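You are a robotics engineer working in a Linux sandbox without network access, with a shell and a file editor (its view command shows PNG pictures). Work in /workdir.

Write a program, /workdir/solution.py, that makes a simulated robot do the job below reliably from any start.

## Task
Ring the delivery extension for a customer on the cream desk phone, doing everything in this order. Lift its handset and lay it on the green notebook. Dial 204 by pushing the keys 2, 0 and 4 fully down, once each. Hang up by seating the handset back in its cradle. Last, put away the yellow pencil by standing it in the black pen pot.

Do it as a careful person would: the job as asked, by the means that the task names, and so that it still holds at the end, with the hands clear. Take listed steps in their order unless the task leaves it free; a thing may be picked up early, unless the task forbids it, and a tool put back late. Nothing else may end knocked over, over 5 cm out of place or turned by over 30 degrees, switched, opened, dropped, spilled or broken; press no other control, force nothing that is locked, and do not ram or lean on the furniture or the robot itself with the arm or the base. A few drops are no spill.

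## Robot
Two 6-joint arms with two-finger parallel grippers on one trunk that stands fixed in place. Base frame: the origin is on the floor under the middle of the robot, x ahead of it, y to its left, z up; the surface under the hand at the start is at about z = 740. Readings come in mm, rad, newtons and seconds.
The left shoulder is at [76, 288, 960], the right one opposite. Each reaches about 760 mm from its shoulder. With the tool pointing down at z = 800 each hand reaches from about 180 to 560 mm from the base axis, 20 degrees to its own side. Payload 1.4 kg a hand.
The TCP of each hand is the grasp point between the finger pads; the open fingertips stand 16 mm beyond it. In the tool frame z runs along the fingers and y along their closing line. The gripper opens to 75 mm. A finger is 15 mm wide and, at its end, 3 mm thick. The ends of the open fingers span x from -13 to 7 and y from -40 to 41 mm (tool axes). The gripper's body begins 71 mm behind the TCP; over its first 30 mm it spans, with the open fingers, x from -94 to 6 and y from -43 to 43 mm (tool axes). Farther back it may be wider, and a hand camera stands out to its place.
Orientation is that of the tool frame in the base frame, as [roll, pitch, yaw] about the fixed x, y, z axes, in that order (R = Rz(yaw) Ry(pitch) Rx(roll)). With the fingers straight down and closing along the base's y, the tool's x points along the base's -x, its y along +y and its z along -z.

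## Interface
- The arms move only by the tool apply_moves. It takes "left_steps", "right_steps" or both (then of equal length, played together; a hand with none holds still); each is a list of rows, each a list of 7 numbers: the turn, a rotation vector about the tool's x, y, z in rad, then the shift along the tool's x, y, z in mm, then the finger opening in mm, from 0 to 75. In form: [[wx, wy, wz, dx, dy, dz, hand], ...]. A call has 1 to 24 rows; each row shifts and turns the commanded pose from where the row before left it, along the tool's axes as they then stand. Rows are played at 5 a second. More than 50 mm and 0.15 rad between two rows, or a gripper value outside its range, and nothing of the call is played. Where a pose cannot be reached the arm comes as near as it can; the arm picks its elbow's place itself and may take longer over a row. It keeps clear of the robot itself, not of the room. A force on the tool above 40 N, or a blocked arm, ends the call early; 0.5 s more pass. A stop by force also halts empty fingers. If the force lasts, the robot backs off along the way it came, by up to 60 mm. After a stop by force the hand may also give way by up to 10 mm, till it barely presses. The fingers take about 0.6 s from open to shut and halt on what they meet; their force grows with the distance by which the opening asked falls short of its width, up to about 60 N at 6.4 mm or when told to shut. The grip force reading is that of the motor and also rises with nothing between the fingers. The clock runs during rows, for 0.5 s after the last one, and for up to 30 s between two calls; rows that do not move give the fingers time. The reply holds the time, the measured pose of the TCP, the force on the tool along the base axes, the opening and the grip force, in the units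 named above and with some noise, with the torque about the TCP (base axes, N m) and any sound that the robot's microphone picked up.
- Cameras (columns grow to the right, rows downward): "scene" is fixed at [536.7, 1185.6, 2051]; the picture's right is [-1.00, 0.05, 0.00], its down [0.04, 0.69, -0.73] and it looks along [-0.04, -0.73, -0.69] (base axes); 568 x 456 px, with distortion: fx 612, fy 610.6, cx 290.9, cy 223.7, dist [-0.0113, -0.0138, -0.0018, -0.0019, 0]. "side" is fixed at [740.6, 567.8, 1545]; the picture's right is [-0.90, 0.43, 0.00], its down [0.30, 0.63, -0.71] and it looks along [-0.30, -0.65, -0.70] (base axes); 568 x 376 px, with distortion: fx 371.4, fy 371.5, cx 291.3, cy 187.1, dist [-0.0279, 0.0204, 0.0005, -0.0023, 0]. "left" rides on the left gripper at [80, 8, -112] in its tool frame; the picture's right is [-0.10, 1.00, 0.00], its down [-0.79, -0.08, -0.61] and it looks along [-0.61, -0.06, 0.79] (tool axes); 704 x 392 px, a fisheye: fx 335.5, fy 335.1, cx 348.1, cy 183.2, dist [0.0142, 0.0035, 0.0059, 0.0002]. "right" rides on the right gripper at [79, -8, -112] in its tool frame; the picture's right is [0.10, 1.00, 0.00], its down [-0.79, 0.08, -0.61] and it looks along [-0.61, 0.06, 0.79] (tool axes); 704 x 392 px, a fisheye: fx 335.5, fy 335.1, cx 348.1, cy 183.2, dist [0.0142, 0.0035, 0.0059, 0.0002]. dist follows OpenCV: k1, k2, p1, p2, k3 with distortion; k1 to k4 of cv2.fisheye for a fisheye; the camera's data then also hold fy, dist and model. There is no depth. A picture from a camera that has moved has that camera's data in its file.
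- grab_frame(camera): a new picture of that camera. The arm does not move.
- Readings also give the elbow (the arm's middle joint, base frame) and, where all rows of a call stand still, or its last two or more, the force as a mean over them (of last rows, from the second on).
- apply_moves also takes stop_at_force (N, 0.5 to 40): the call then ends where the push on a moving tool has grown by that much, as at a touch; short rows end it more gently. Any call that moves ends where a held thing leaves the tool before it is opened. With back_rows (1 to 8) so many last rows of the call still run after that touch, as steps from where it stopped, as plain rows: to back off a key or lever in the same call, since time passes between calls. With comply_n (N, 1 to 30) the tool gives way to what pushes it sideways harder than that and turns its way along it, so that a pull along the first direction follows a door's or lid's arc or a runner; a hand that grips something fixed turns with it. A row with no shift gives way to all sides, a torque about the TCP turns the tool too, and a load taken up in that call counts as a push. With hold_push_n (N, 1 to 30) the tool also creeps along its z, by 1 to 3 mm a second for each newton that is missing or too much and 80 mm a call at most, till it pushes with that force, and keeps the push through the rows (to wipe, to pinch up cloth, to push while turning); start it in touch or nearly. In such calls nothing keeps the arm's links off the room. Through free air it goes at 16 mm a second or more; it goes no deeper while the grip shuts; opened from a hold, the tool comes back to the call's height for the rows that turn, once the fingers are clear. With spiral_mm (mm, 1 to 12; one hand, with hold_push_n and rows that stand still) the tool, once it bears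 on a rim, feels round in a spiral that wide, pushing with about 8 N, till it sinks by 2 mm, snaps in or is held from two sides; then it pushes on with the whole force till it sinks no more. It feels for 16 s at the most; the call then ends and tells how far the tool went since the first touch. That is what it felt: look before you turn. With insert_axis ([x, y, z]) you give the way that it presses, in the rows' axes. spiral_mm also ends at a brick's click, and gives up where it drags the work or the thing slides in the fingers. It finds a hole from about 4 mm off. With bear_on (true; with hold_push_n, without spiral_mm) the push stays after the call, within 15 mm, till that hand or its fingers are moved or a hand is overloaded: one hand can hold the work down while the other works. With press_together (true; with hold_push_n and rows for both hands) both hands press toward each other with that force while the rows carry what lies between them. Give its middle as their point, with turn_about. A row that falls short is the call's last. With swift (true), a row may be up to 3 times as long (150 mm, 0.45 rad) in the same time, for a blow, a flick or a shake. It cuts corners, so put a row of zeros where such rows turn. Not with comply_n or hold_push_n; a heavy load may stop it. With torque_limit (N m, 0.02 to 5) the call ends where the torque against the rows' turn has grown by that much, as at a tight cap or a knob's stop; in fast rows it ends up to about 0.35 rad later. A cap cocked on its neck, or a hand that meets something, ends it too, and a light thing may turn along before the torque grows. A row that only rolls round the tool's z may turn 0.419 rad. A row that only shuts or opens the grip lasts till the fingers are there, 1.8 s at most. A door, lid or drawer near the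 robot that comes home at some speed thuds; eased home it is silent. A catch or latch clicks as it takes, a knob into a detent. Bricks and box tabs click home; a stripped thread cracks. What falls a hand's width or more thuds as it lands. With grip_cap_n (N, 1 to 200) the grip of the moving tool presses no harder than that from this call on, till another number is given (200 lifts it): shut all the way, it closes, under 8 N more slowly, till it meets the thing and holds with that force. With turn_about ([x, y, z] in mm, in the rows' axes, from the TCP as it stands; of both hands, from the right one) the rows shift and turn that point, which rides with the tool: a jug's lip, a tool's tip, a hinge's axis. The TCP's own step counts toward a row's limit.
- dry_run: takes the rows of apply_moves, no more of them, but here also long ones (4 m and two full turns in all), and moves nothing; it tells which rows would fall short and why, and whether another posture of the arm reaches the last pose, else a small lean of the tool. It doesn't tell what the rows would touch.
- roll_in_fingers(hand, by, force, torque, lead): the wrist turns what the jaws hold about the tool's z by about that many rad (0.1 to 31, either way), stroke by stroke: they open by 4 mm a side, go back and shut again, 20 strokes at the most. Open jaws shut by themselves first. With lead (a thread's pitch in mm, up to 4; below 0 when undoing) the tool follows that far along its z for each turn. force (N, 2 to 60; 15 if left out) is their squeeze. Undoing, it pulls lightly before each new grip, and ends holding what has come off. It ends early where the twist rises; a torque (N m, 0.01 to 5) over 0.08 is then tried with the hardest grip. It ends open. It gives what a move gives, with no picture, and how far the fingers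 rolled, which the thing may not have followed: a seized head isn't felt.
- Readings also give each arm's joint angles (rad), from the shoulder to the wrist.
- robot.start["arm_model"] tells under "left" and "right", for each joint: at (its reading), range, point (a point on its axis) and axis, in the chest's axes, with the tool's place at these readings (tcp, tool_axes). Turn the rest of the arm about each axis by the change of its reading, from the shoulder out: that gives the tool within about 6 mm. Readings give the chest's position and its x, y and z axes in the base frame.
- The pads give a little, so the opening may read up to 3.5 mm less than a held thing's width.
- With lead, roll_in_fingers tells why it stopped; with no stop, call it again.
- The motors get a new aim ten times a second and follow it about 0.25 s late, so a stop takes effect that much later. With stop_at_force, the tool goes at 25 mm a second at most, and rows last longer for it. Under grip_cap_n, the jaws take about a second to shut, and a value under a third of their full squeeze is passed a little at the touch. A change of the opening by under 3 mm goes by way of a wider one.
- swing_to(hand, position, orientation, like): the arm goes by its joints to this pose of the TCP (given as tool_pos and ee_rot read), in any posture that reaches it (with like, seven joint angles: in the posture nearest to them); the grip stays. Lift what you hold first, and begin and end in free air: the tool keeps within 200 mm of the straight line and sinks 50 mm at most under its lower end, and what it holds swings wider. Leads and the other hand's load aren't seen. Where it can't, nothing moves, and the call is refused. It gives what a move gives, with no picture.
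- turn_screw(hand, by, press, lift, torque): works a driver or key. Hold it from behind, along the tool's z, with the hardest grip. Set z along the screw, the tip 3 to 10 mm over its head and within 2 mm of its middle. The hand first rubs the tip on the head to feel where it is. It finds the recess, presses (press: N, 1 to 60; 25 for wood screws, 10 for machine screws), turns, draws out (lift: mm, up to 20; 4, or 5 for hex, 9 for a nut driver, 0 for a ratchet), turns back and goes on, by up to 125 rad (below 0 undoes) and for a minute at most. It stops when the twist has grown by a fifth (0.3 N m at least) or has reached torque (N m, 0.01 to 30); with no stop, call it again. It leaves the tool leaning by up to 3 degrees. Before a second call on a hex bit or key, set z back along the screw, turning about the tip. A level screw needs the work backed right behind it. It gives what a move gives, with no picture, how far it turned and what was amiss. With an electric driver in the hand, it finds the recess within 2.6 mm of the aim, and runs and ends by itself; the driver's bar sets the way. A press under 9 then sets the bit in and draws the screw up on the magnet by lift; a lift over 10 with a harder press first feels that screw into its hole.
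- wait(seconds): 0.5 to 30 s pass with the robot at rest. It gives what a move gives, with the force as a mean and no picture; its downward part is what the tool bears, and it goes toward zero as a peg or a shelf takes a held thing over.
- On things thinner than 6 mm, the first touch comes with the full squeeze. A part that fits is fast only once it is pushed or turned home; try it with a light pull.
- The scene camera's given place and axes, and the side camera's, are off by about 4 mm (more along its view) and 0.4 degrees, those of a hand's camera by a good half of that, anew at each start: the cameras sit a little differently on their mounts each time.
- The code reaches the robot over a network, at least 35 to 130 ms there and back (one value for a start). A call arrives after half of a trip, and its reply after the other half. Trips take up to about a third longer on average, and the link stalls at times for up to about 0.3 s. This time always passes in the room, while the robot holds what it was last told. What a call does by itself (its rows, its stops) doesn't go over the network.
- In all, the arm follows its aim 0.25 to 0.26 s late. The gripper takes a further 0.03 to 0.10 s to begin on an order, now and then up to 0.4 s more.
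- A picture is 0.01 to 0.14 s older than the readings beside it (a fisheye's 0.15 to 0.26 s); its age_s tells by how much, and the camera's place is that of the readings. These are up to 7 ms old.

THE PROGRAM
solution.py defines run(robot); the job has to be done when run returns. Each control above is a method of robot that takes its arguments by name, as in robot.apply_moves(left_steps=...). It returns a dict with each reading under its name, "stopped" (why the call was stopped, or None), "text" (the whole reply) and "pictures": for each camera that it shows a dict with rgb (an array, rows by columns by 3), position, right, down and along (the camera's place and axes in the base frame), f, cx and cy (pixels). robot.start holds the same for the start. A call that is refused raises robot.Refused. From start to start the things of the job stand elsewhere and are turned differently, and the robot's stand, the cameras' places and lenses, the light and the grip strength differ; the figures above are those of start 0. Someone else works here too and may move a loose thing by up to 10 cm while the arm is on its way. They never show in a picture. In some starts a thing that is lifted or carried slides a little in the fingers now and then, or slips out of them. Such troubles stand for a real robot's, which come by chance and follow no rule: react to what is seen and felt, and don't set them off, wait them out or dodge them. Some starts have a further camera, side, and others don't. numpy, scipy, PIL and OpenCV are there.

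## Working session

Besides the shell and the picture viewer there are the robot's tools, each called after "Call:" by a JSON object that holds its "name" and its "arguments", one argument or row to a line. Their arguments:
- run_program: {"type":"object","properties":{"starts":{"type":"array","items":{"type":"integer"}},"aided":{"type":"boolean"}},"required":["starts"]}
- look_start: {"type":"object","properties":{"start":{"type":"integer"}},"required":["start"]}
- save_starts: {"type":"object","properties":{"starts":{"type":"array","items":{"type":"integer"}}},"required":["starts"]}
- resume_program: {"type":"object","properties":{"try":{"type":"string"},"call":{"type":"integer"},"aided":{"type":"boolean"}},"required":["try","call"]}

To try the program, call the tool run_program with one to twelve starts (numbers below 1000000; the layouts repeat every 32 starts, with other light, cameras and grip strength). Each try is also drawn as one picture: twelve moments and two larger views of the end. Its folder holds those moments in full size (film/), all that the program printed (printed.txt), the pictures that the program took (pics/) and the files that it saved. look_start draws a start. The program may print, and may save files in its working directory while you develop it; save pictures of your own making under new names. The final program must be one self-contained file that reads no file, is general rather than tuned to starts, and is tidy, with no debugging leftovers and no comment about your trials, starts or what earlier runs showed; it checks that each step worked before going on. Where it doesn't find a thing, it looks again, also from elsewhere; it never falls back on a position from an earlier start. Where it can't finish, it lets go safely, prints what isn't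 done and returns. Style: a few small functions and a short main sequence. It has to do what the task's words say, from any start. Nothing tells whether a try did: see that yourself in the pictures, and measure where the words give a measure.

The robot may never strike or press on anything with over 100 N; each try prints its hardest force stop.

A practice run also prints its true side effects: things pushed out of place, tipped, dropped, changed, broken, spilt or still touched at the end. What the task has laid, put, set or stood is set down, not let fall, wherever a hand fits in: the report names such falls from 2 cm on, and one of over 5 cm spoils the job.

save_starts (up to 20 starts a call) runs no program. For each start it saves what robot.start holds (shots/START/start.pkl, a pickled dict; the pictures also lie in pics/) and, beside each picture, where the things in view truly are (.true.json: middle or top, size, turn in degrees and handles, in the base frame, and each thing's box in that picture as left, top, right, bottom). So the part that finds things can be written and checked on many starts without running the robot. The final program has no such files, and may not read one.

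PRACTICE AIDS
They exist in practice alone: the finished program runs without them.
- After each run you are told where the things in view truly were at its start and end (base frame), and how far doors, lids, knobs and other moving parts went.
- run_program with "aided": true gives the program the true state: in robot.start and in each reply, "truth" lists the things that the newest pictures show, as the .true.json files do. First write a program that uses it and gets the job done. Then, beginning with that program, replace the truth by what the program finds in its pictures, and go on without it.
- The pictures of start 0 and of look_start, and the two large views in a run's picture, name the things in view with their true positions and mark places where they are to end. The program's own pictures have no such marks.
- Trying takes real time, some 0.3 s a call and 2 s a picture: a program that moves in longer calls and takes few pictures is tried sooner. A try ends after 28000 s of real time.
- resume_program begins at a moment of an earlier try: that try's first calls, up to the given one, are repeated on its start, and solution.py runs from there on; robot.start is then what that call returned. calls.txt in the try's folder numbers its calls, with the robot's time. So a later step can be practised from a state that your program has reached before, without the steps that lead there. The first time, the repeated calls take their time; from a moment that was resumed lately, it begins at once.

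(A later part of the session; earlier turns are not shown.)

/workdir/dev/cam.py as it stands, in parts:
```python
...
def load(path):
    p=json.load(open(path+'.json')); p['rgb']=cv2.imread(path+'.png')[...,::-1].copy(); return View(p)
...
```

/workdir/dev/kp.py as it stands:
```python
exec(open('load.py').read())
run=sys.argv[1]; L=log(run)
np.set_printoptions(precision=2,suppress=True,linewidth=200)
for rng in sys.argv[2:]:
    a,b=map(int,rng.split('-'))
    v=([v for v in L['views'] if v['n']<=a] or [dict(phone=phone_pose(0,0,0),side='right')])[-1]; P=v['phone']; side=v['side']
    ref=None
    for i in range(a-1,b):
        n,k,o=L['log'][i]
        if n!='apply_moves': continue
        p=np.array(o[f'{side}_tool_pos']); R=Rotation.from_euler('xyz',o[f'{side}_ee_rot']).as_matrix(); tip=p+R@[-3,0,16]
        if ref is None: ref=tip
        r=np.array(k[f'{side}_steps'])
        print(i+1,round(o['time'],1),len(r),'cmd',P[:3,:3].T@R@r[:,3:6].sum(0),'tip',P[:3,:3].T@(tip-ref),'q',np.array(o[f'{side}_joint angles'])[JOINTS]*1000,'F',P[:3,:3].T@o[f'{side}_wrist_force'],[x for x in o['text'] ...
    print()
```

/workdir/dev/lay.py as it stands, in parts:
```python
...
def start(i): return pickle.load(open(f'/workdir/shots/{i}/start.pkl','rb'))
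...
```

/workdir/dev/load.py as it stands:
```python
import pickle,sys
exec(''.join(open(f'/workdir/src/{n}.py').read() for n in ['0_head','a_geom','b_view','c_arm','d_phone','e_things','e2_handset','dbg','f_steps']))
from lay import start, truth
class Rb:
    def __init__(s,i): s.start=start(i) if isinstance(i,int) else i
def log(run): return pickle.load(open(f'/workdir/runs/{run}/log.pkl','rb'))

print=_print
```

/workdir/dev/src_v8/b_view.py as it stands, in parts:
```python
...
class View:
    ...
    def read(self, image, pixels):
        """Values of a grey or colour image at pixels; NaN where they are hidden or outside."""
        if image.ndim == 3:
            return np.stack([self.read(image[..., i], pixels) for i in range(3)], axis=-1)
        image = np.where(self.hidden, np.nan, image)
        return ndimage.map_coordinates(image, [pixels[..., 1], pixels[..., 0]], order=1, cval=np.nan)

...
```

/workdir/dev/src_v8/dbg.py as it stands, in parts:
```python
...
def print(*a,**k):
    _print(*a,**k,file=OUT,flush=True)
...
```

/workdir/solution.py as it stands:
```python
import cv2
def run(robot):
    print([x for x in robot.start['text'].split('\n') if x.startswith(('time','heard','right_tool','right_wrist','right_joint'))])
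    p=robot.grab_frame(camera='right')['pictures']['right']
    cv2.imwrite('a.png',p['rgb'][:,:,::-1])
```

View /workdir/dev/g.png

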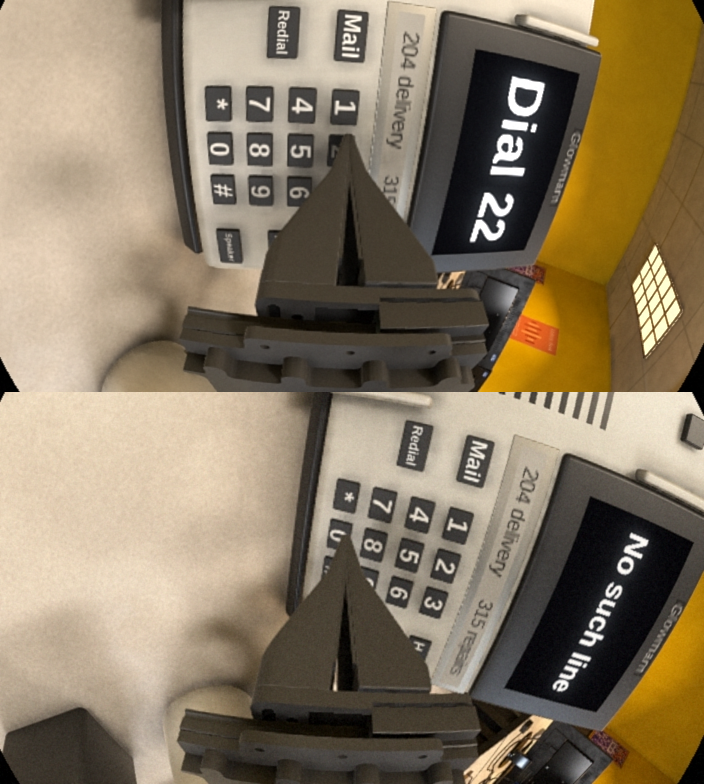

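```bash
cd /workdir && cp dev/final_v8.py solution.py; for f in 11 12 13 15 16; do echo "## ex$f"; grep -nE "^#|^def |PLAN|grip" dev/ex$f.py | cut -c1-170; done; for r in 029_start242 032_start242 034_start242; do echo "# $r"; grep -E "heard|push|CYCLE" runs/$r/debug.txt | head -46 | sed "s/None \['heard: //; s/'\]//" | cut -c1-60 | tr '\n' '|' | sed 's/|\(\[[0-9]*\] CYCLE[^|]*\)|/ \1\n/g' | tr -s ' '; echo; done
```

```text
## ex11
2:# experiment: what do further presses do to the display?
3:def stress(job):
6:    arm.grip(0)
## ex12
2:# experiment: dial over and over
4:def stress(job):
8:        arm.grip(0)
## ex13
2:# experiment: push keys over and over; the other hand clears the display with the hook switch
4:def stress(job):
8:    arm.grip(0); other.grip(0)
36:def PRESS(c): return press_key
## ex15
2:# experiment: find the phone anew with the handset in the hand and with shut fingers
4:def _refind(arm, tag):
8:def lower_into_cradle(job):
11:def key_in(job, arm, pointer, digits):
## ex16
2:# experiment: push keys over and over; the other hand clears the display with the hook switch
3:def tap(arm, pointer, rows):
18:def tap3(arm,p): tap(arm,p,3)
19:PLAN=[tap3]*20
20:def stress(job):
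23:    arm.grip(0); other.grip(0)
26:    for c,press in enumerate(PLAN):
39:        if gap(home,arm.phone)[0]>14 or c==len(PLAN)-1: return
# 029_start242
[102] ! 122.6 click|[102] push 1 5.75 [ 0.1 0.6 -1.2]|[111] ! 130.5 click|[111] push 1 5.73 [-1.3 0.7 -1.3] [117] CYCLE 0 right [0, 1, 2] [0, 1, 4] BAD
[126] ! 147.7 click|[135] ! 157.8 click|[135] push 1 6.45 [ 0.4 1.7 -0.6]|[147] ! 169.1 click|[148] push 1 5.44 [-3.4 2.7 -4.6] [154] CYCLE 1 right [1, 2, 0] [0, 1, 2] OK
[163] ! 184.6 click|[172] ! 194.4 click|[172] push 1 4.98 [-3. 2.2 -2. ]|[181] ! 202.4 click|[181] push 1 4.77 [-1.5 3.8 -2.2] [187] CYCLE 2 right [2, 0, 1] [0, 1, 2] OK
[196] ! 218.3 click|[209] ! 231.9 click|[210] push 1 6.41 [-1. 3.8 -3.6]|[219] ! 240.7 click|[219] push 1 5.8 [ 1.3 -0.9 -1.2] [226] CYCLE 3 right [0, 1, 2] [0, 2, 4] BAD
[235] ! 257.4 click|[244] ! 267.4 click|[244] push 1 6.92 [ 1.1 -0. -0.1]|[254] ! 276.7 click|[254] push 1 5.83 [-1.3 -0.7 -1.2] [261] CYCLE 4 right [1, 2, 0] [0, 1, 2] OK
[270] ! 292.8 click|[279] ! 302.5 click|[279] push 1 5.71 [-2.4 0.5 -1.3]|[288] ! 310.6 click|[288] push 1 6.09 [ 0.3 0.7 -0.9] [295] CYCLE 5 right [2, 0, 1] [0, 1, 2] OK
[305] ! 328.4 click|[318] ! 341.8 click|[318] push 1 5.87 [ 3.3 1.4 -1.1]|[329] ! 351.9 click|[329] push 1 5.53 [-0.6 -2.6 -1.5] [337] CYCLE 6 right [0, 1, 2] [0, 1, 2] OK
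[346] ! 369.3 click|[355] ! 379.1 click|[355] push 1 7.46 [ 1.9 -2.6 0.5]|[369] ! 392.9 click|[369] push 1 11.35 [ 4.1 0.2 -1.6]|
# 032_start242
[109] ! 128.2 click|[109] push 1 4.27 [-0.1 -3.2 -0.7]|[120] ! 138.1 click|[120] push 1 3.84 [-1.6 4.5 -1.2] [129] CYCLE 0 right [0, 1, 2] [0, 1, 2] OK
[142] ! 160.8 click|[151] ! 170.7 click|[151] push 1 4.77 [-1.4 2.3 -0.2]|[161] ! 179.7 click|[162] push 1 4.95 [-2.2 0.8 -2.1] [170] CYCLE 1 right [1, 2, 0] [0, 1, 2] OK
[182] ! 200.0 click|[193] ! 211.7 click|[194] push 1 4.8 [ 0.8 -3. -2.2]|[203] ! 220.8 click|[203] push 1 3.7 [ 0.1 2.5 -1.3] [212] CYCLE 2 right [2, 0, 1] [0, 1, 4] BAD
[228] ! 245.2 click|[239] ! 257.4 click|[239] push 1 3.52 [-0.3 2.1 -1.5]|[249] ! 267.1 click|[249] push 1 4.01 [ 1. -1.1 -0.9] [254] CYCLE 3 right [0, 1, 2] [0, 4, 4] BAD
[265] ! 282.6 click|[276] ! 294.6 click|[277] push 1 4.05 [ 0.5 -2.1 -2.9]|[286] ! 303.5 click|[287] push 1 4.55 [-1.2 3.2 -2.5] [293] CYCLE 4 right [1, 2, 0] [0, 1, 2] OK
[304] ! 320.9 click|[316] ! 333.9 click|[317] push 1 3.89 [-1.7 1.6 -3.1]|[329] ! 345.6 click|[330] push 1 4.46 [-1.5 10. -2.6] [338] CYCLE 5 right [2, 0, 1] [0, 2, 2] BAD
[349] ! 365.5 click|[358] ! 375.2 click|[360] push 1 3.8 [-0.9 1.1 -5.2]|[368] ! 384.2 click|[369] push 1 4.7 [-1. 5.4 -2.3] [376] CYCLE 6 right [0, 1, 2] [0, 1, 2] OK

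# 034_start242
[113] ! 132.9 click|[114] push 1 3.73 [ 0.4 3.7 -0.7]|[125] ! 145.0 click|[126] push 1 4.15 [-1.7 3.1 0.8] [135] CYCLE 0 right [0, 1, 2] [0, 1, 2] OK
[149] ! 170.4 click|[158] ! 181.8 click|[159] push 1 3.61 [-1.1 1.9 0.3]|[167] ! 191.1 click|[169] push 1 4.01 [-1. 2.5 -1.2] [174] CYCLE 1 right [1, 2, 0] [0, 1, 2] OK
[186] ! 209.1 click|[196] ! 220.9 click|[198] push 1 3.73 [ 1. 0.2 -1.6]|[207] ! 231.3 click|[208] push 1 3.86 [ 0.4 2. -0.5] [216] CYCLE 2 right [2, 0, 1] [0, 1, 2] OK
[228] ! 252.4 click|[236] ! 261.9 click|[237] push 1 4.17 [-1.8 4.3 -0. ]|[246] ! 271.9 click|[248] push 1 4.36 [ 0.8 0.1 -0.8] [255] CYCLE 3 right [0, 1, 2] [0, 1, 4] BAD
[267] ! 292.6 click|[276] ! 303.3 click|[277] push 1 3.95 [-1.8 2.2 0.4]|[287] ! 314.4 click|[289] push 1 4.39 [ 0. 0.8 -1.1] [295] CYCLE 4 right [1, 2, 0] [0, 2, 4] BAD
[307] ! 333.5 click|[317] ! 345.2 click|[319] push 1 3.88 [-1.2 1.9 -1.5]|[327] ! 355.2 click|[328] push 1 4.43 [-0.1 4.2 0. ] [337] CYCLE 5 right [2, 0, 1] [0, 2, 4] BAD
[348] ! 376.5 click|[357] ! 386.9 click|[358] push 1 3.74 [ 1. 2.5 -0.8]|[370] ! 399.7 click|[371] push 1 4.26 [-0.7 3. 0.3] [377] CYCLE 6 right [0, 1, 2] [0, 2, 4] BAD
[391] ! 420.1 click|[403] ! 434.2 click|[405] push 1 3.85 [-0.3 1.8 -0.8]|[421] ! 452.6 click|[423] push 1 4.3 [ 0.5 -0. -1.3]|
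```

```bash
cd /workdir && for r in 029_start242 032_start242 034_start242 037_start242; do echo "#### $r"; python3 - <<E
import re
s=open('runs/$r/solution.py').read()
for name in ('press_key','tap','PRESS'):
    for m in re.finditer(r'^def %s\(.*?(?=^\S)'%name,s+'\nX',re.S|re.M): print(m[0].rstrip())
E
done; cd dev; python3 kp.py 034_start242 270-278 310-320 | cut -c1-190
```

```text
#### 029_start242
def press_key(arm, pointer):
    """Pushes a key to its stop in one stroke and leaves it in another, so that it cannot bounce."""
    arm.move(arm.phone @ shift(0, 0, 13) @ pointer)
    clicked = False
    for lag in arm.advance(arm.phone @ shift(0, 0, 7) @ pointer, -arm.phone[:3, 2], range(14, 29, 3)):
        clicked = clicked or "click" in arm.readings["text"]
        DEBUG("  stroke", clicked, lag)
        if lag > (4.5 if clicked else 10):
            break
    DEBUG(" push", int(clicked), lag, (inv(arm.phone) @ arm.pose() - pointer)[:3, 3])
    arm.withdraw(shift(arm.phone[:3, :3] @ [0, 12, 25]) @ arm.pose())
    arm.move(arm.phone @ shift(0, 15, 35) @ pointer)
def PRESS(c): return press_key
#### 032_start242
def press_key(arm, pointer):
    """Pushes a key to its stop in one stroke and leaves it in another.

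    The elbow rests meanwhile: it would work against the shoulder, and the tip would bounce on the key."""
    key, outward, clicked = arm.phone @ pointer, arm.phone[:3, 2], False
    arm.move(arm.stiff(shift(14 * outward) @ key, arm.solve(key)[0]))
    for lag in arm.advance(shift(7 * outward) @ key, -outward, range(12, 27, 2), arm.stiff):
        clicked = clicked or "click" in arm.readings["text"]
        DEBUG("  stroke", clicked, lag)
        if lag > (3.5 if clicked else 9):
            break
    DEBUG(" push", int(clicked), lag, (inv(arm.phone) @ arm.pose() - pointer)[:3, :] @ [-3, 0, 16, 1])
    arm.withdraw(arm.stiff(arm.phone @ shift(0, 6, 20) @ pointer))
    arm.move(arm.phone @ shift(0, 15, 35) @ pointer)
def PRESS(c): return press_key
#### 034_start242
def press_key(arm, pointer):
    """Pushes a key to its stop by the shoulder alone: with the elbow working against it, the nib would bounce."""
    arm.move(arm.true_pose(arm.solve(arm.phone @ pointer)[0] - 0.033 * SHOULDER), 15)
    on_key, clicked = arm.line_up(apply(arm.phone @ shift(0, 1.5, 0) @ pointer, NIB)), False
    goals = [arm.true_pose(on_key + beyond * SHOULDER) for beyond in np.arange(0.008, 0.07, 0.004)]
    for lag in arm.advance(goals, -arm.phone[:3, 2], SLACK * [0, 1, 0.6, 0, 0, 0]):
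        clicked = clicked or "click" in arm.readings["text"]
        DEBUG("  stroke", clicked, lag, apply(inv(arm.phone) @ arm.pose(), NIB) - apply(pointer, NIB), (arm.angles() - on_key) * 1000)
        if lag > (3.5 if clicked else 10):
            break
    DEBUG(" push", int(clicked), lag, apply(inv(arm.phone) @ arm.pose(), NIB) - apply(pointer, NIB))
    arm.move(arm.true_pose(arm.angles() - 0.05 * SHOULDER), lead=-2 * SLACK * SHOULDER)
    arm.move(arm.phone @ shift(0, 15, 35) @ pointer)
def PRESS(c): return press_key
#### 037_start242
def press_key(arm, pointer):
    """Pushes a key until it clicks and on to its stop, and lets go of it at once, so that it cannot bounce."""
    arm.move(arm.phone @ shift(0, 0, 13) @ pointer)
    since_click = 0
    for lag in arm.creep(arm.phone @ shift(0, 0, 7) @ pointer, -arm.phone[:3, 2], 28, 1.3):
        since_click += since_click > 0 or "click" in arm.readings["text"]
        if lag > (3.5 if since_click > 3 else 10):
            break
    DEBUG(" push", since_click, lag, (inv(arm.phone) @ arm.pose() - pointer)[:3, 3])
    arm.withdraw(shift(arm.phone[:3, :3] @ [0, 12, 25]) @ arm.pose())
    arm.move(arm.phone @ shift(0, 15, 35) @ pointer)
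def tap(arm, pointer, rows):
    for depth in np.arange(3, 18, 1.5):
        arm.move(arm.phone @ shift(0, 0, 13) @ pointer)
        arm.move(arm.phone @ shift(0, 0, 6) @ pointer)
        off=(inv(arm.phone) @ arm.pose() - pointer)[:3, 3]
        q0 = arm.solve(arm.pose(), arm.joints())[0]
        q1 = arm.solve(arm.phone @ shift(0,0,-depth) @ pointer, q0)[0]
        q2 = arm.solve(arm.phone @ shift(0,10,22) @ pointer, q0)[0]
        back = np.sign(q2-q1)*(abs(q2-q1)>0.004)*SLACK*[1,2.2,1.5,1,1,1]
        aims = [*np.linspace(q0+arm.lead, q1+arm.lead, rows+1), q2+back]
        arm.play(arm.rows_through(aims)); arm.pressing=True; arm.lead = aims[-1]-arm.solve(arm.pose(), q2)[0]
        clicked='click' in arm.readings['text']
        if clicked: break
    DEBUG(" push", int(clicked), depth, off)
    arm.move(arm.phone @ shift(0, 15, 35) @ pointer)
270 297.1 5 cmd [-104.55    1.81  -34.25] tip [0. 0. 0.] q [ 536.  813. 1215.  321. 1724. 1883.] F [ 7.7  -6.75  7.26] []
271 298.6 5 cmd [  5.73 -93.43 -76.23] tip [  3.56 -87.   -84.74] q [ 506. 1114. 1028.  372. 1660. 1888.] F [ 5.9  -5.52 10.77] []
274 301.0 3 cmd [ -0.53  18.83 -11.22] tip [  2.4  -68.51 -95.48] q [ 489. 1183.  874.  433. 1641. 1874.] F [ 2.   -2.31  4.46] []
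275 302.0 2 cmd [-0.06  6.08  2.02] tip [  1.5  -64.44 -95.93] q [ 485. 1183.  871.  422. 1639. 1876.] F [-3.7   4.47 -4.86] []
276 303.3 4 cmd [  2.8  -32.48 -14.9 ] tip [   3.34  -85.16 -105.97] q [ 489. 1222.  860.  431. 1641. 1876.] F [ 5.6  -4.5  11.89] ['heard: click']
277 304.3 2 cmd [ 0.32 -2.36 -1.18] tip [   3.42  -85.16 -106.03] q [ 487. 1225.  853.  438. 1639. 1876.] F [ 3.   -0.42  8.13] []
278 305.2 2 cmd [-6.98 54.42 30.67] tip [  1.15 -64.3  -94.13] q [ 487. 1190.  841.  457. 1635. 1874.] F [-3.9   2.21 -6.37] []

310 337.8 5 cmd [-103.79    0.55  -38.95] tip [0. 0. 0.] q [ 531.  817. 1206.  330. 1735. 1883.] F [ 6.1  -6.15  5.93] []
311 339.2 4 cmd [-19.39 -51.58 -83.64] tip [-18.72 -54.57 -85.8 ] q [ 534. 1124. 1011.  234. 1744. 1895.] F [ 3.5  -1.67  4.48] []
312 340.3 2 cmd [-1.11  9.32  6.15] tip [-20.07 -52.17 -85.09] q [ 534. 1124. 1009.  227. 1744. 1894.] F [ 5.5  -5.53  6.59] []
315 342.7 3 cmd [ -2.54  10.61 -12.65] tip [-26.94 -33.28 -90.49] q [ 529. 1182.  881.  258. 1735. 1883.] F [ 7.3  -8.73 10.56] []
316 343.7 2 cmd [1.38 7.97 1.92] tip [-25.86 -29.12 -90.77] q [ 525. 1182.  874.  257. 1737. 1880.] F [ 2.6  -2.84  2.45] []
317 345.2 5 cmd [  2.89 -33.48 -17.13] tip [ -24.07  -49.75 -104.25] q [ 525. 1227.  855.  265. 1737. 1880.] F [ 4.4  -4.19  8.1 ] ['heard: click']
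318 346.2 2 cmd [ 0.29 -2.38 -1.35] tip [ -24.17  -49.81 -104.17] q [ 525. 1227.  857.  264. 1737. 1880.] F [ 2.5  -0.93  5.62] []
319 347.2 2 cmd [ 0.28 -2.37 -1.38] tip [ -24.46  -50.08 -104.43] q [ 527. 1227.  857.  262. 1737. 1880.] F [2.2  0.81 6.03] []
320 348.3 2 cmd [-6.17 56.91 35.18] tip [-26.47 -24.78 -89.73] q [ 525. 1183.  860.  262. 1737. 1876.] F [-5.    3.37 -7.75] []
```

```bash
cd /workdir && cat > solution.py <<'E'
import cv2
def run(robot):
    print([x for x in robot.start['text'].split('\n') if x.startswith(('time','heard','right_tool','right_wrist','right_joint'))])
    p=robot.grab_frame(camera='right')['pictures']['right']
    cv2.imwrite('a.png',p['rgb'][:,:,::-1])
E
```

```text
(no output)
```

Call:
{"name": "resume_program", "arguments": {
  "try": "043_start270",
  "call": 108
}}

```text
start 270: the program ran to its end; ended at 127 s after 1 calls; force stops 0; side effects: coach two is still touched; picture: runs/047_start270/film.png
truly, at the start (base frame, mm): coaching phone handset middle [731.0, 89.0, 856.0], turned -90.0 degrees; notebook middle [440.0, 145.0, 746.0], turned -30.0 degrees; coaching phone two key middle [726.0, -14.0, 823.0], slid to 0.0 (shut 0.0, open 2.0); coaching phone zero key middle [691.0, -14.0, 780.0], slid to 0.0 (shut 0.0, open 2.0); coaching phone four key middle [715.0, 7.0, 809.0], slid to 0.0 (shut 0.0, open 2.0); coaching phone cradle top [746.0, 89.0, 844.0], turned -90.0 degrees; pencil middle [400.0, -91.0, 743.0], turned 180.0 degrees; pen pot middle [489.0, -277.0, 787.0], turned 4.0 degrees; ballpoint middle [475.0, -256.0, 805.0], turned 94.0 degrees; ballpoint middle [478.0, -300.0, 805.0], turned 94.0 degrees; coaching phone redial key middle [708.0, 38.0, 801.0], slid to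 0.0 (shut 0.0, open 2.0); coaching phone mail key middle [726.0, 38.0, 823.0], slid to 0.0 (shut 0.0, open 2.0); return form middle [795.0, 350.0, 744.0], its own corners [[656.0, 458.0, 744.0], [656.0, 242.0, 745.0], [935.0, 242.0, 744.0], [935.0, 458.0, 744.0]], 100% lying open; coaching phone star key middle [691.0, 7.0, 780.0], slid to 0.0 (shut 0.0, open 2.0); coaching phone seven key middle [703.0, 7.0, 795.0], slid to 0.0 (shut 0.0, open 2.0); letter tray middle [795.0, 350.0, 772.0], turned -90.0 degrees
truly, at the end (base frame, mm): coaching phone handset middle [436.0, 144.0, 776.0], turned -46.0 degrees; notebook middle [440.0, 145.0, 746.0], turned -30.0 degrees; coaching phone two key middle [727.0, -14.0, 823.0], slid to 0.5 (shut 0.0, open 2.0); coaching phone zero key middle [691.0, -14.0, 780.0], slid to 0.0 (shut 0.0, open 2.0); coaching phone four key middle [715.0, 7.0, 809.0], slid to 0.0 (shut 0.0, open 2.0); coaching phone cradle top [746.0, 89.0, 844.0], turned -90.0 degrees; pencil middle [400.0, -91.0, 743.0], turned 180.0 degrees; pen pot middle [489.0, -277.0, 787.0], turned 4.0 degrees; coaching phone five key middle [715.0, -14.0, 809.0], slid to 0.0 (shut 0.0, open 2.0); coaching phone one key middle [726.0, 7.0, 823.0], slid to 0.0 (shut 0.0, open 2.0); coaching phone three key middle [726.0, -35.0, 823.0], slid to 0.0 (shut 0.0, open 2.0); coaching phone six key middle [715.0, -35.0, 809.0], slid to 0.0 (shut 0.0, open 2.0); coaching phone eight key middle [703.0, -14.0, 795.0], slid to 0.0 (shut 0.0, open 2.0); coaching phone seven key middle [703.0, 7.0, 795.0], slid to 0.0 (shut 0.0, open 2.0); coaching phone nine key middle [703.0, -35.0, 795.0], slid to 0.0 (shut 0.0, open 2.0); coaching phone mail key middle [726.0, 38.0, 823.0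], slid to 0.0 (shut 0.0, open 2.0)
truly, parts that move: coaching phone two key slides from 0 (shut) to 2 (open) mm: 0 at the start, 0 to 0.5 on the way, 0.5 at the end; coaching phone zero key slides from 0 (shut) to 2 (open) mm: 0 at the start, 0 to 0 on the way, 0 at the end; coaching phone four key slides from 0 (shut) to 2 (open) mm: 0 at the start, 0 to 0 on the way, 0 at the end; coaching phone redial key slides from 0 (shut) to 2 (open) mm: 0 at the start, 0 to 0 on the way, 0 at the end; coaching phone mail key slides from 0 (shut) to 2 (open) mm: 0 at the start, 0 to 0 on the way, 0 at the end; coaching phone star key slides from 0 (shut) to 2 (open) mm: 0 at the start, 0 to 0 on the way, 0 at the end; coaching phone seven key slides from 0 (shut) to 2 (open) mm: 0 at the start, 0 to 0 on the way, 0 at the end; coaching phone eight key slides from 0 (shut) to 2 (open) mm: 0 at the start, 0 to 0 on the way, 0 at the end
['time: 127.0', 'right_tool_pos: [717.3, -16.1, 838.9]', 'right_wrist_force: [-12.2, -3.8, 1.0]', 'right_joint angles: [0.374, 1.227, 0.0, 0.927, 0.009, 1.679, 1.857]', 'heard: click']
```

Call:
{"name": "resume_program", "arguments": {
  "try": "043_start270",
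  "call": 109
}}

```text
start 270: the program ran to its end; ended at 128 s after 1 calls; force stops 0; side effects: coach two is still touched; picture: runs/048_start270/film.png
truly, at the start (base frame, mm): coaching phone handset middle [731.0, 89.0, 856.0], turned -90.0 degrees; notebook middle [440.0, 145.0, 746.0], turned -30.0 degrees; coaching phone two key middle [726.0, -14.0, 823.0], slid to 0.0 (shut 0.0, open 2.0); coaching phone zero key middle [691.0, -14.0, 780.0], slid to 0.0 (shut 0.0, open 2.0); coaching phone four key middle [715.0, 7.0, 809.0], slid to 0.0 (shut 0.0, open 2.0); coaching phone cradle top [746.0, 89.0, 844.0], turned -90.0 degrees; pencil middle [400.0, -91.0, 743.0], turned 180.0 degrees; pen pot middle [489.0, -277.0, 787.0], turned 4.0 degrees; ballpoint middle [475.0, -256.0, 805.0], turned 94.0 degrees; ballpoint middle [478.0, -300.0, 805.0], turned 94.0 degrees; coaching phone redial key middle [708.0, 38.0, 801.0], slid to 0.0 (shut 0.0, open 2.0); coaching phone mail key middle [726.0, 38.0, 823.0], slid to 0.0 (shut 0.0, open 2.0); return form middle [795.0, 350.0, 744.0], its own corners [[656.0, 458.0, 744.0], [656.0, 242.0, 745.0], [935.0, 242.0, 744.0], [935.0, 458.0, 744.0]], 100% lying open; coaching phone star key middle [691.0, 7.0, 780.0], slid to 0.0 (shut 0.0, open 2.0); coaching phone seven key middle [703.0, 7.0, 795.0], slid to 0.0 (shut 0.0, open 2.0); letter tray middle [795.0, 350.0, 772.0], turned -90.0 degrees
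truly, at the end (base frame, mm): coaching phone handset middle [436.0, 144.0, 776.0], turned -46.0 degrees; notebook middle [440.0, 145.0, 746.0], turned -30.0 degrees; coaching phone two key middle [727.0, -14.0, 822.0], slid to 1.2 (shut 0.0, open 2.0); coaching phone zero key middle [691.0, -14.0, 780.0], slid to 0.0 (shut 0.0, open 2.0); coaching phone four key middle [715.0, 7.0, 809.0], slid to 0.0 (shut 0.0, open 2.0); coaching phone cradle top [746.0, 89.0, 844.0], turned -90.0 degrees; pencil middle [400.0, -91.0, 743.0], turned 180.0 degrees; pen pot middle [489.0, -277.0, 787.0], turned 4.0 degrees; coaching phone five key middle [715.0, -14.0, 809.0], slid to 0.0 (shut 0.0, open 2.0); coaching phone one key middle [726.0, 7.0, 823.0], slid to 0.0 (shut 0.0, open 2.0); coaching phone three key middle [726.0, -35.0, 823.0], slid to 0.0 (shut 0.0, open 2.0); coaching phone six key middle [715.0, -35.0, 809.0], slid to 0.0 (shut 0.0, open 2.0); coaching phone eight key middle [703.0, -14.0, 795.0], slid to 0.0 (shut 0.0, open 2.0); coaching phone seven key middle [703.0, 7.0, 795.0], slid to 0.0 (shut 0.0, open 2.0); coaching phone nine key middle [703.0, -35.0, 795.0], slid to 0.0 (shut 0.0, open 2.0); coaching phone mail key middle [726.0, 38.0, 823.0], slid to 0.0 (shut 0.0, open 2.0)
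truly, parts that move: coaching phone two key slides from 0 (shut) to 2 (open) mm: 0 at the start, 0 to 1.2 on the way, 1.2 at the end; coaching phone zero key slides from 0 (shut) to 2 (open) mm: 0 at the start, 0 to 0 on the way, 0 at the end; coaching phone four key slides from 0 (shut) to 2 (open) mm: 0 at the start, 0 to 0 on the way, 0 at the end; coaching phone redial key slides from 0 (shut) to 2 (open) mm: 0 at the start, 0 to 0 on the way, 0 at the end; coaching phone mail key slides from 0 (shut) to 2 (open) mm: 0 at the start, 0 to 0 on the way, 0 at the end; coaching phone star key slides from 0 (shut) to 2 (open) mm: 0 at the start, 0 to 0 on the way, 0 at the end; coaching phone seven key slides from 0 (shut) to 2 (open) mm: 0 at the start, 0 to 0 on the way, 0 at the end; coaching phone five key slides from 0 (shut) to 2 (open) mm: 0 at the start, 0 to 0 on the way, 0 at the end
['time: 127.8', 'right_tool_pos: [717.9, -16.0, 838.4]', 'right_wrist_force: [-9.3, -2.6, 1.2]', 'right_joint angles: [0.374, 1.23, 0.0, 0.92, 0.01, 1.679, 1.857]']
```

```bash
cd /workdir && cp dev/final_v8.py solution.py; python3 -c "
import cv2,numpy as np
cv2.imwrite('dev/g.png',np.hstack([cv2.imread('runs/%s_start270/a.png'%r)[20:300,180:620] for r in ('047','048')]))"
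```

```text
(no output)
```

View /workdir/dev/g.png

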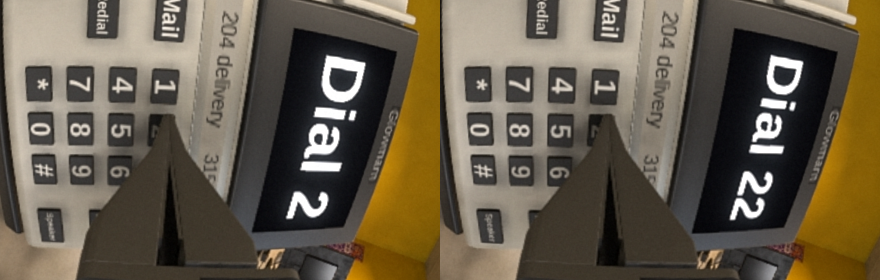

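```bash
cd /workdir && cat > dev/kd.py <<'E'
import pickle,glob,sys,numpy as np
f=sys.argv[1]
L=pickle.load(open(f,'rb'))['log']
n=0
for i,(name,k,o) in enumerate(L):
    if 'click' in o['text']:
        for j in range(i-3,i+5):
            t=[t for t in L[j][2].get('truth') or [] if 'key' in t['name']]
            print(j+1,L[j][0],'click' in L[j][2]['text'],[(x['name'][15:],{a:b for a,b in x.items() if a not in('name','box','size','centre','yaw','tilt','top')}) for x in t if any(w in x['name'] for w in('two','zero','four'))][:3])
        n+=1
        if n==2: break
E
python3 dev/kd.py runs/040_start255/log.pkl | cut -c1-330
```

```text
110 apply_moves False [('two key', {'handles': [[675.0, -64.0, 824.0]], 'moves': 'slides', 'axis': [0.77, 0.0, -0.64], 'now': 0.0, 'shut_open': [0.0, 2.0]}), ('zero key', {'handles': [[640.0, -64.0, 781.0]], 'moves': 'slides', 'axis': [0.77, 0.0, -0.64], 'now': 0.0, 'shut_open': [0.0, 2.0]}), ('four key', {'handles': [[663.0, -4
111 apply_moves False [('two key', {'handles': [[675.0, -64.0, 824.0]], 'moves': 'slides', 'axis': [0.77, 0.0, -0.64], 'now': 0.0, 'shut_open': [0.0, 2.0]}), ('zero key', {'handles': [[640.0, -64.0, 781.0]], 'moves': 'slides', 'axis': [0.77, 0.0, -0.64], 'now': 0.0, 'shut_open': [0.0, 2.0]}), ('four key', {'handles': [[663.0, -4
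112 apply_moves False [('two key', {'handles': [[675.0, -64.0, 824.0]], 'moves': 'slides', 'axis': [0.77, 0.0, -0.64], 'now': 0.2, 'shut_open': [0.0, 2.0]}), ('zero key', {'handles': [[640.0, -64.0, 781.0]], 'moves': 'slides', 'axis': [0.77, 0.0, -0.64], 'now': 0.0, 'shut_open': [0.0, 2.0]}), ('four key', {'handles': [[663.0, -4
113 apply_moves True [('two key', {'handles': [[676.0, -64.0, 823.0]], 'moves': 'slides', 'axis': [0.77, 0.0, -0.64], 'now': 0.7, 'shut_open': [0.0, 2.0]}), ('zero key', {'handles': [[640.0, -64.0, 781.0]], 'moves': 'slides', 'axis': [0.77, 0.0, -0.64], 'now': 0.0, 'shut_open': [0.0, 2.0]}), ('four key', {'handles': [[663.0, -43
114 apply_moves False [('two key', {'handles': [[676.0, -64.0, 823.0]], 'moves': 'slides', 'axis': [0.77, 0.0, -0.64], 'now': 0.8, 'shut_open': [0.0, 2.0]}), ('zero key', {'handles': [[640.0, -64.0, 781.0]], 'moves': 'slides', 'axis': [0.77, 0.0, -0.64], 'now': 0.0, 'shut_open': [0.0, 2.0]}), ('four key', {'handles': [[663.0, -4
115 apply_moves False [('two key', {'handles': [[676.0, -64.0, 823.0]], 'moves': 'slides', 'axis': [0.77, 0.0, -0.64], 'now': 1.2, 'shut_open': [0.0, 2.0]}), ('zero key', {'handles': [[640.0, -64.0, 781.0]], 'moves': 'slides', 'axis': [0.77, 0.0, -0.64], 'now': 0.0, 'shut_open': [0.0, 2.0]}), ('four key', {'handles': [[663.0, -4
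116 apply_moves False [('two key', {'handles': [[676.0, -64.0, 823.0]], 'moves': 'slides', 'axis': [0.77, 0.0, -0.64], 'now': 1.5, 'shut_open': [0.0, 2.0]}), ('zero key', {'handles': [[640.0, -64.0, 781.0]], 'moves': 'slides', 'axis': [0.77, 0.0, -0.64], 'now': 0.0, 'shut_open': [0.0, 2.0]}), ('four key', {'handles': [[663.0, -4
117 apply_moves False [('two key', {'handles': [[675.0, -64.0, 824.0]], 'moves': 'slides', 'axis': [0.77, 0.0, -0.64], 'now': 0.0, 'shut_open': [0.0, 2.0]}), ('zero key', {'handles': [[640.0, -64.0, 781.0]], 'moves': 'slides', 'axis': [0.77, 0.0, -0.64], 'now': 0.0, 'shut_open': [0.0, 2.0]}), ('four key', {'handles': [[663.0, -4
132 apply_moves False [('two key', {'handles': [[675.0, -64.0, 824.0]], 'moves': 'slides', 'axis': [0.77, 0.0, -0.64], 'now': 0.0, 'shut_open': [0.0, 2.0]}), ('zero key', {'handles': [[640.0, -64.0, 781.0]], 'moves': 'slides', 'axis': [0.77, 0.0, -0.64], 'now': 0.0, 'shut_open': [0.0, 2.0]}), ('four key', {'handles': [[663.0, -4
133 apply_moves False [('two key', {'handles': [[675.0, -64.0, 824.0]], 'moves': 'slides', 'axis': [0.77, 0.0, -0.64], 'now': 0.0, 'shut_open': [0.0, 2.0]}), ('zero key', {'handles': [[640.0, -64.0, 781.0]], 'moves': 'slides', 'axis': [0.77, 0.0, -0.64], 'now': 0.0, 'shut_open': [0.0, 2.0]}), ('four key', {'handles': [[663.0, -4
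134 apply_moves False [('two key', {'handles': [[675.0, -64.0, 824.0]], 'moves': 'slides', 'axis': [0.77, 0.0, -0.64], 'now': 0.0, 'shut_open': [0.0, 2.0]}), ('zero key', {'handles': [[640.0, -64.0, 781.0]], 'moves': 'slides', 'axis': [0.77, 0.0, -0.64], 'now': 0.4, 'shut_open': [0.0, 2.0]}), ('four key', {'handles': [[663.0, -4
135 apply_moves True [('two key', {'handles': [[675.0, -64.0, 824.0]], 'moves': 'slides', 'axis': [0.77, 0.0, -0.64], 'now': 0.0, 'shut_open': [0.0, 2.0]}), ('zero key', {'handles': [[640.0, -64.0, 781.0]], 'moves': 'slides', 'axis': [0.77, 0.0, -0.64], 'now': 0.8, 'shut_open': [0.0, 2.0]}), ('four key', {'handles': [[663.0, -43
136 apply_moves False [('two key', {'handles': [[675.0, -64.0, 824.0]], 'moves': 'slides', 'axis': [0.77, 0.0, -0.64], 'now': 0.0, 'shut_open': [0.0, 2.0]}), ('zero key', {'handles': [[640.0, -64.0, 781.0]], 'moves': 'slides', 'axis': [0.77, 0.0, -0.64], 'now': 1.1, 'shut_open': [0.0, 2.0]}), ('four key', {'handles': [[663.0, -4
137 apply_moves False [('two key', {'handles': [[675.0, -64.0, 824.0]], 'moves': 'slides', 'axis': [0.77, 0.0, -0.64], 'now': 0.0, 'shut_open': [0.0, 2.0]}), ('zero key', {'handles': [[641.0, -64.0, 780.0]], 'moves': 'slides', 'axis': [0.77, 0.0, -0.64], 'now': 1.5, 'shut_open': [0.0, 2.0]}), ('four key', {'handles': [[663.0, -4
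138 apply_moves False [('two key', {'handles': [[675.0, -64.0, 824.0]], 'moves': 'slides', 'axis': [0.77, 0.0, -0.64], 'now': 0.0, 'shut_open': [0.0, 2.0]}), ('zero key', {'handles': [[641.0, -64.0, 780.0]], 'moves': 'slides', 'axis': [0.77, 0.0, -0.64], 'now': 1.5, 'shut_open': [0.0, 2.0]}), ('four key', {'handles': [[663.0, -4
139 apply_moves False [('two key', {'handles': [[675.0, -64.0, 824.0]], 'moves': 'slides', 'axis': [0.77, 0.0, -0.64], 'now': 0.0, 'shut_open': [0.0, 2.0]}), ('zero key', {'handles': [[640.0, -64.0, 781.0]], 'moves': 'slides', 'axis': [0.77, 0.0, -0.64], 'now': 0.0, 'shut_open': [0.0, 2.0]}), ('four key', {'handles': [[663.0, -4
```

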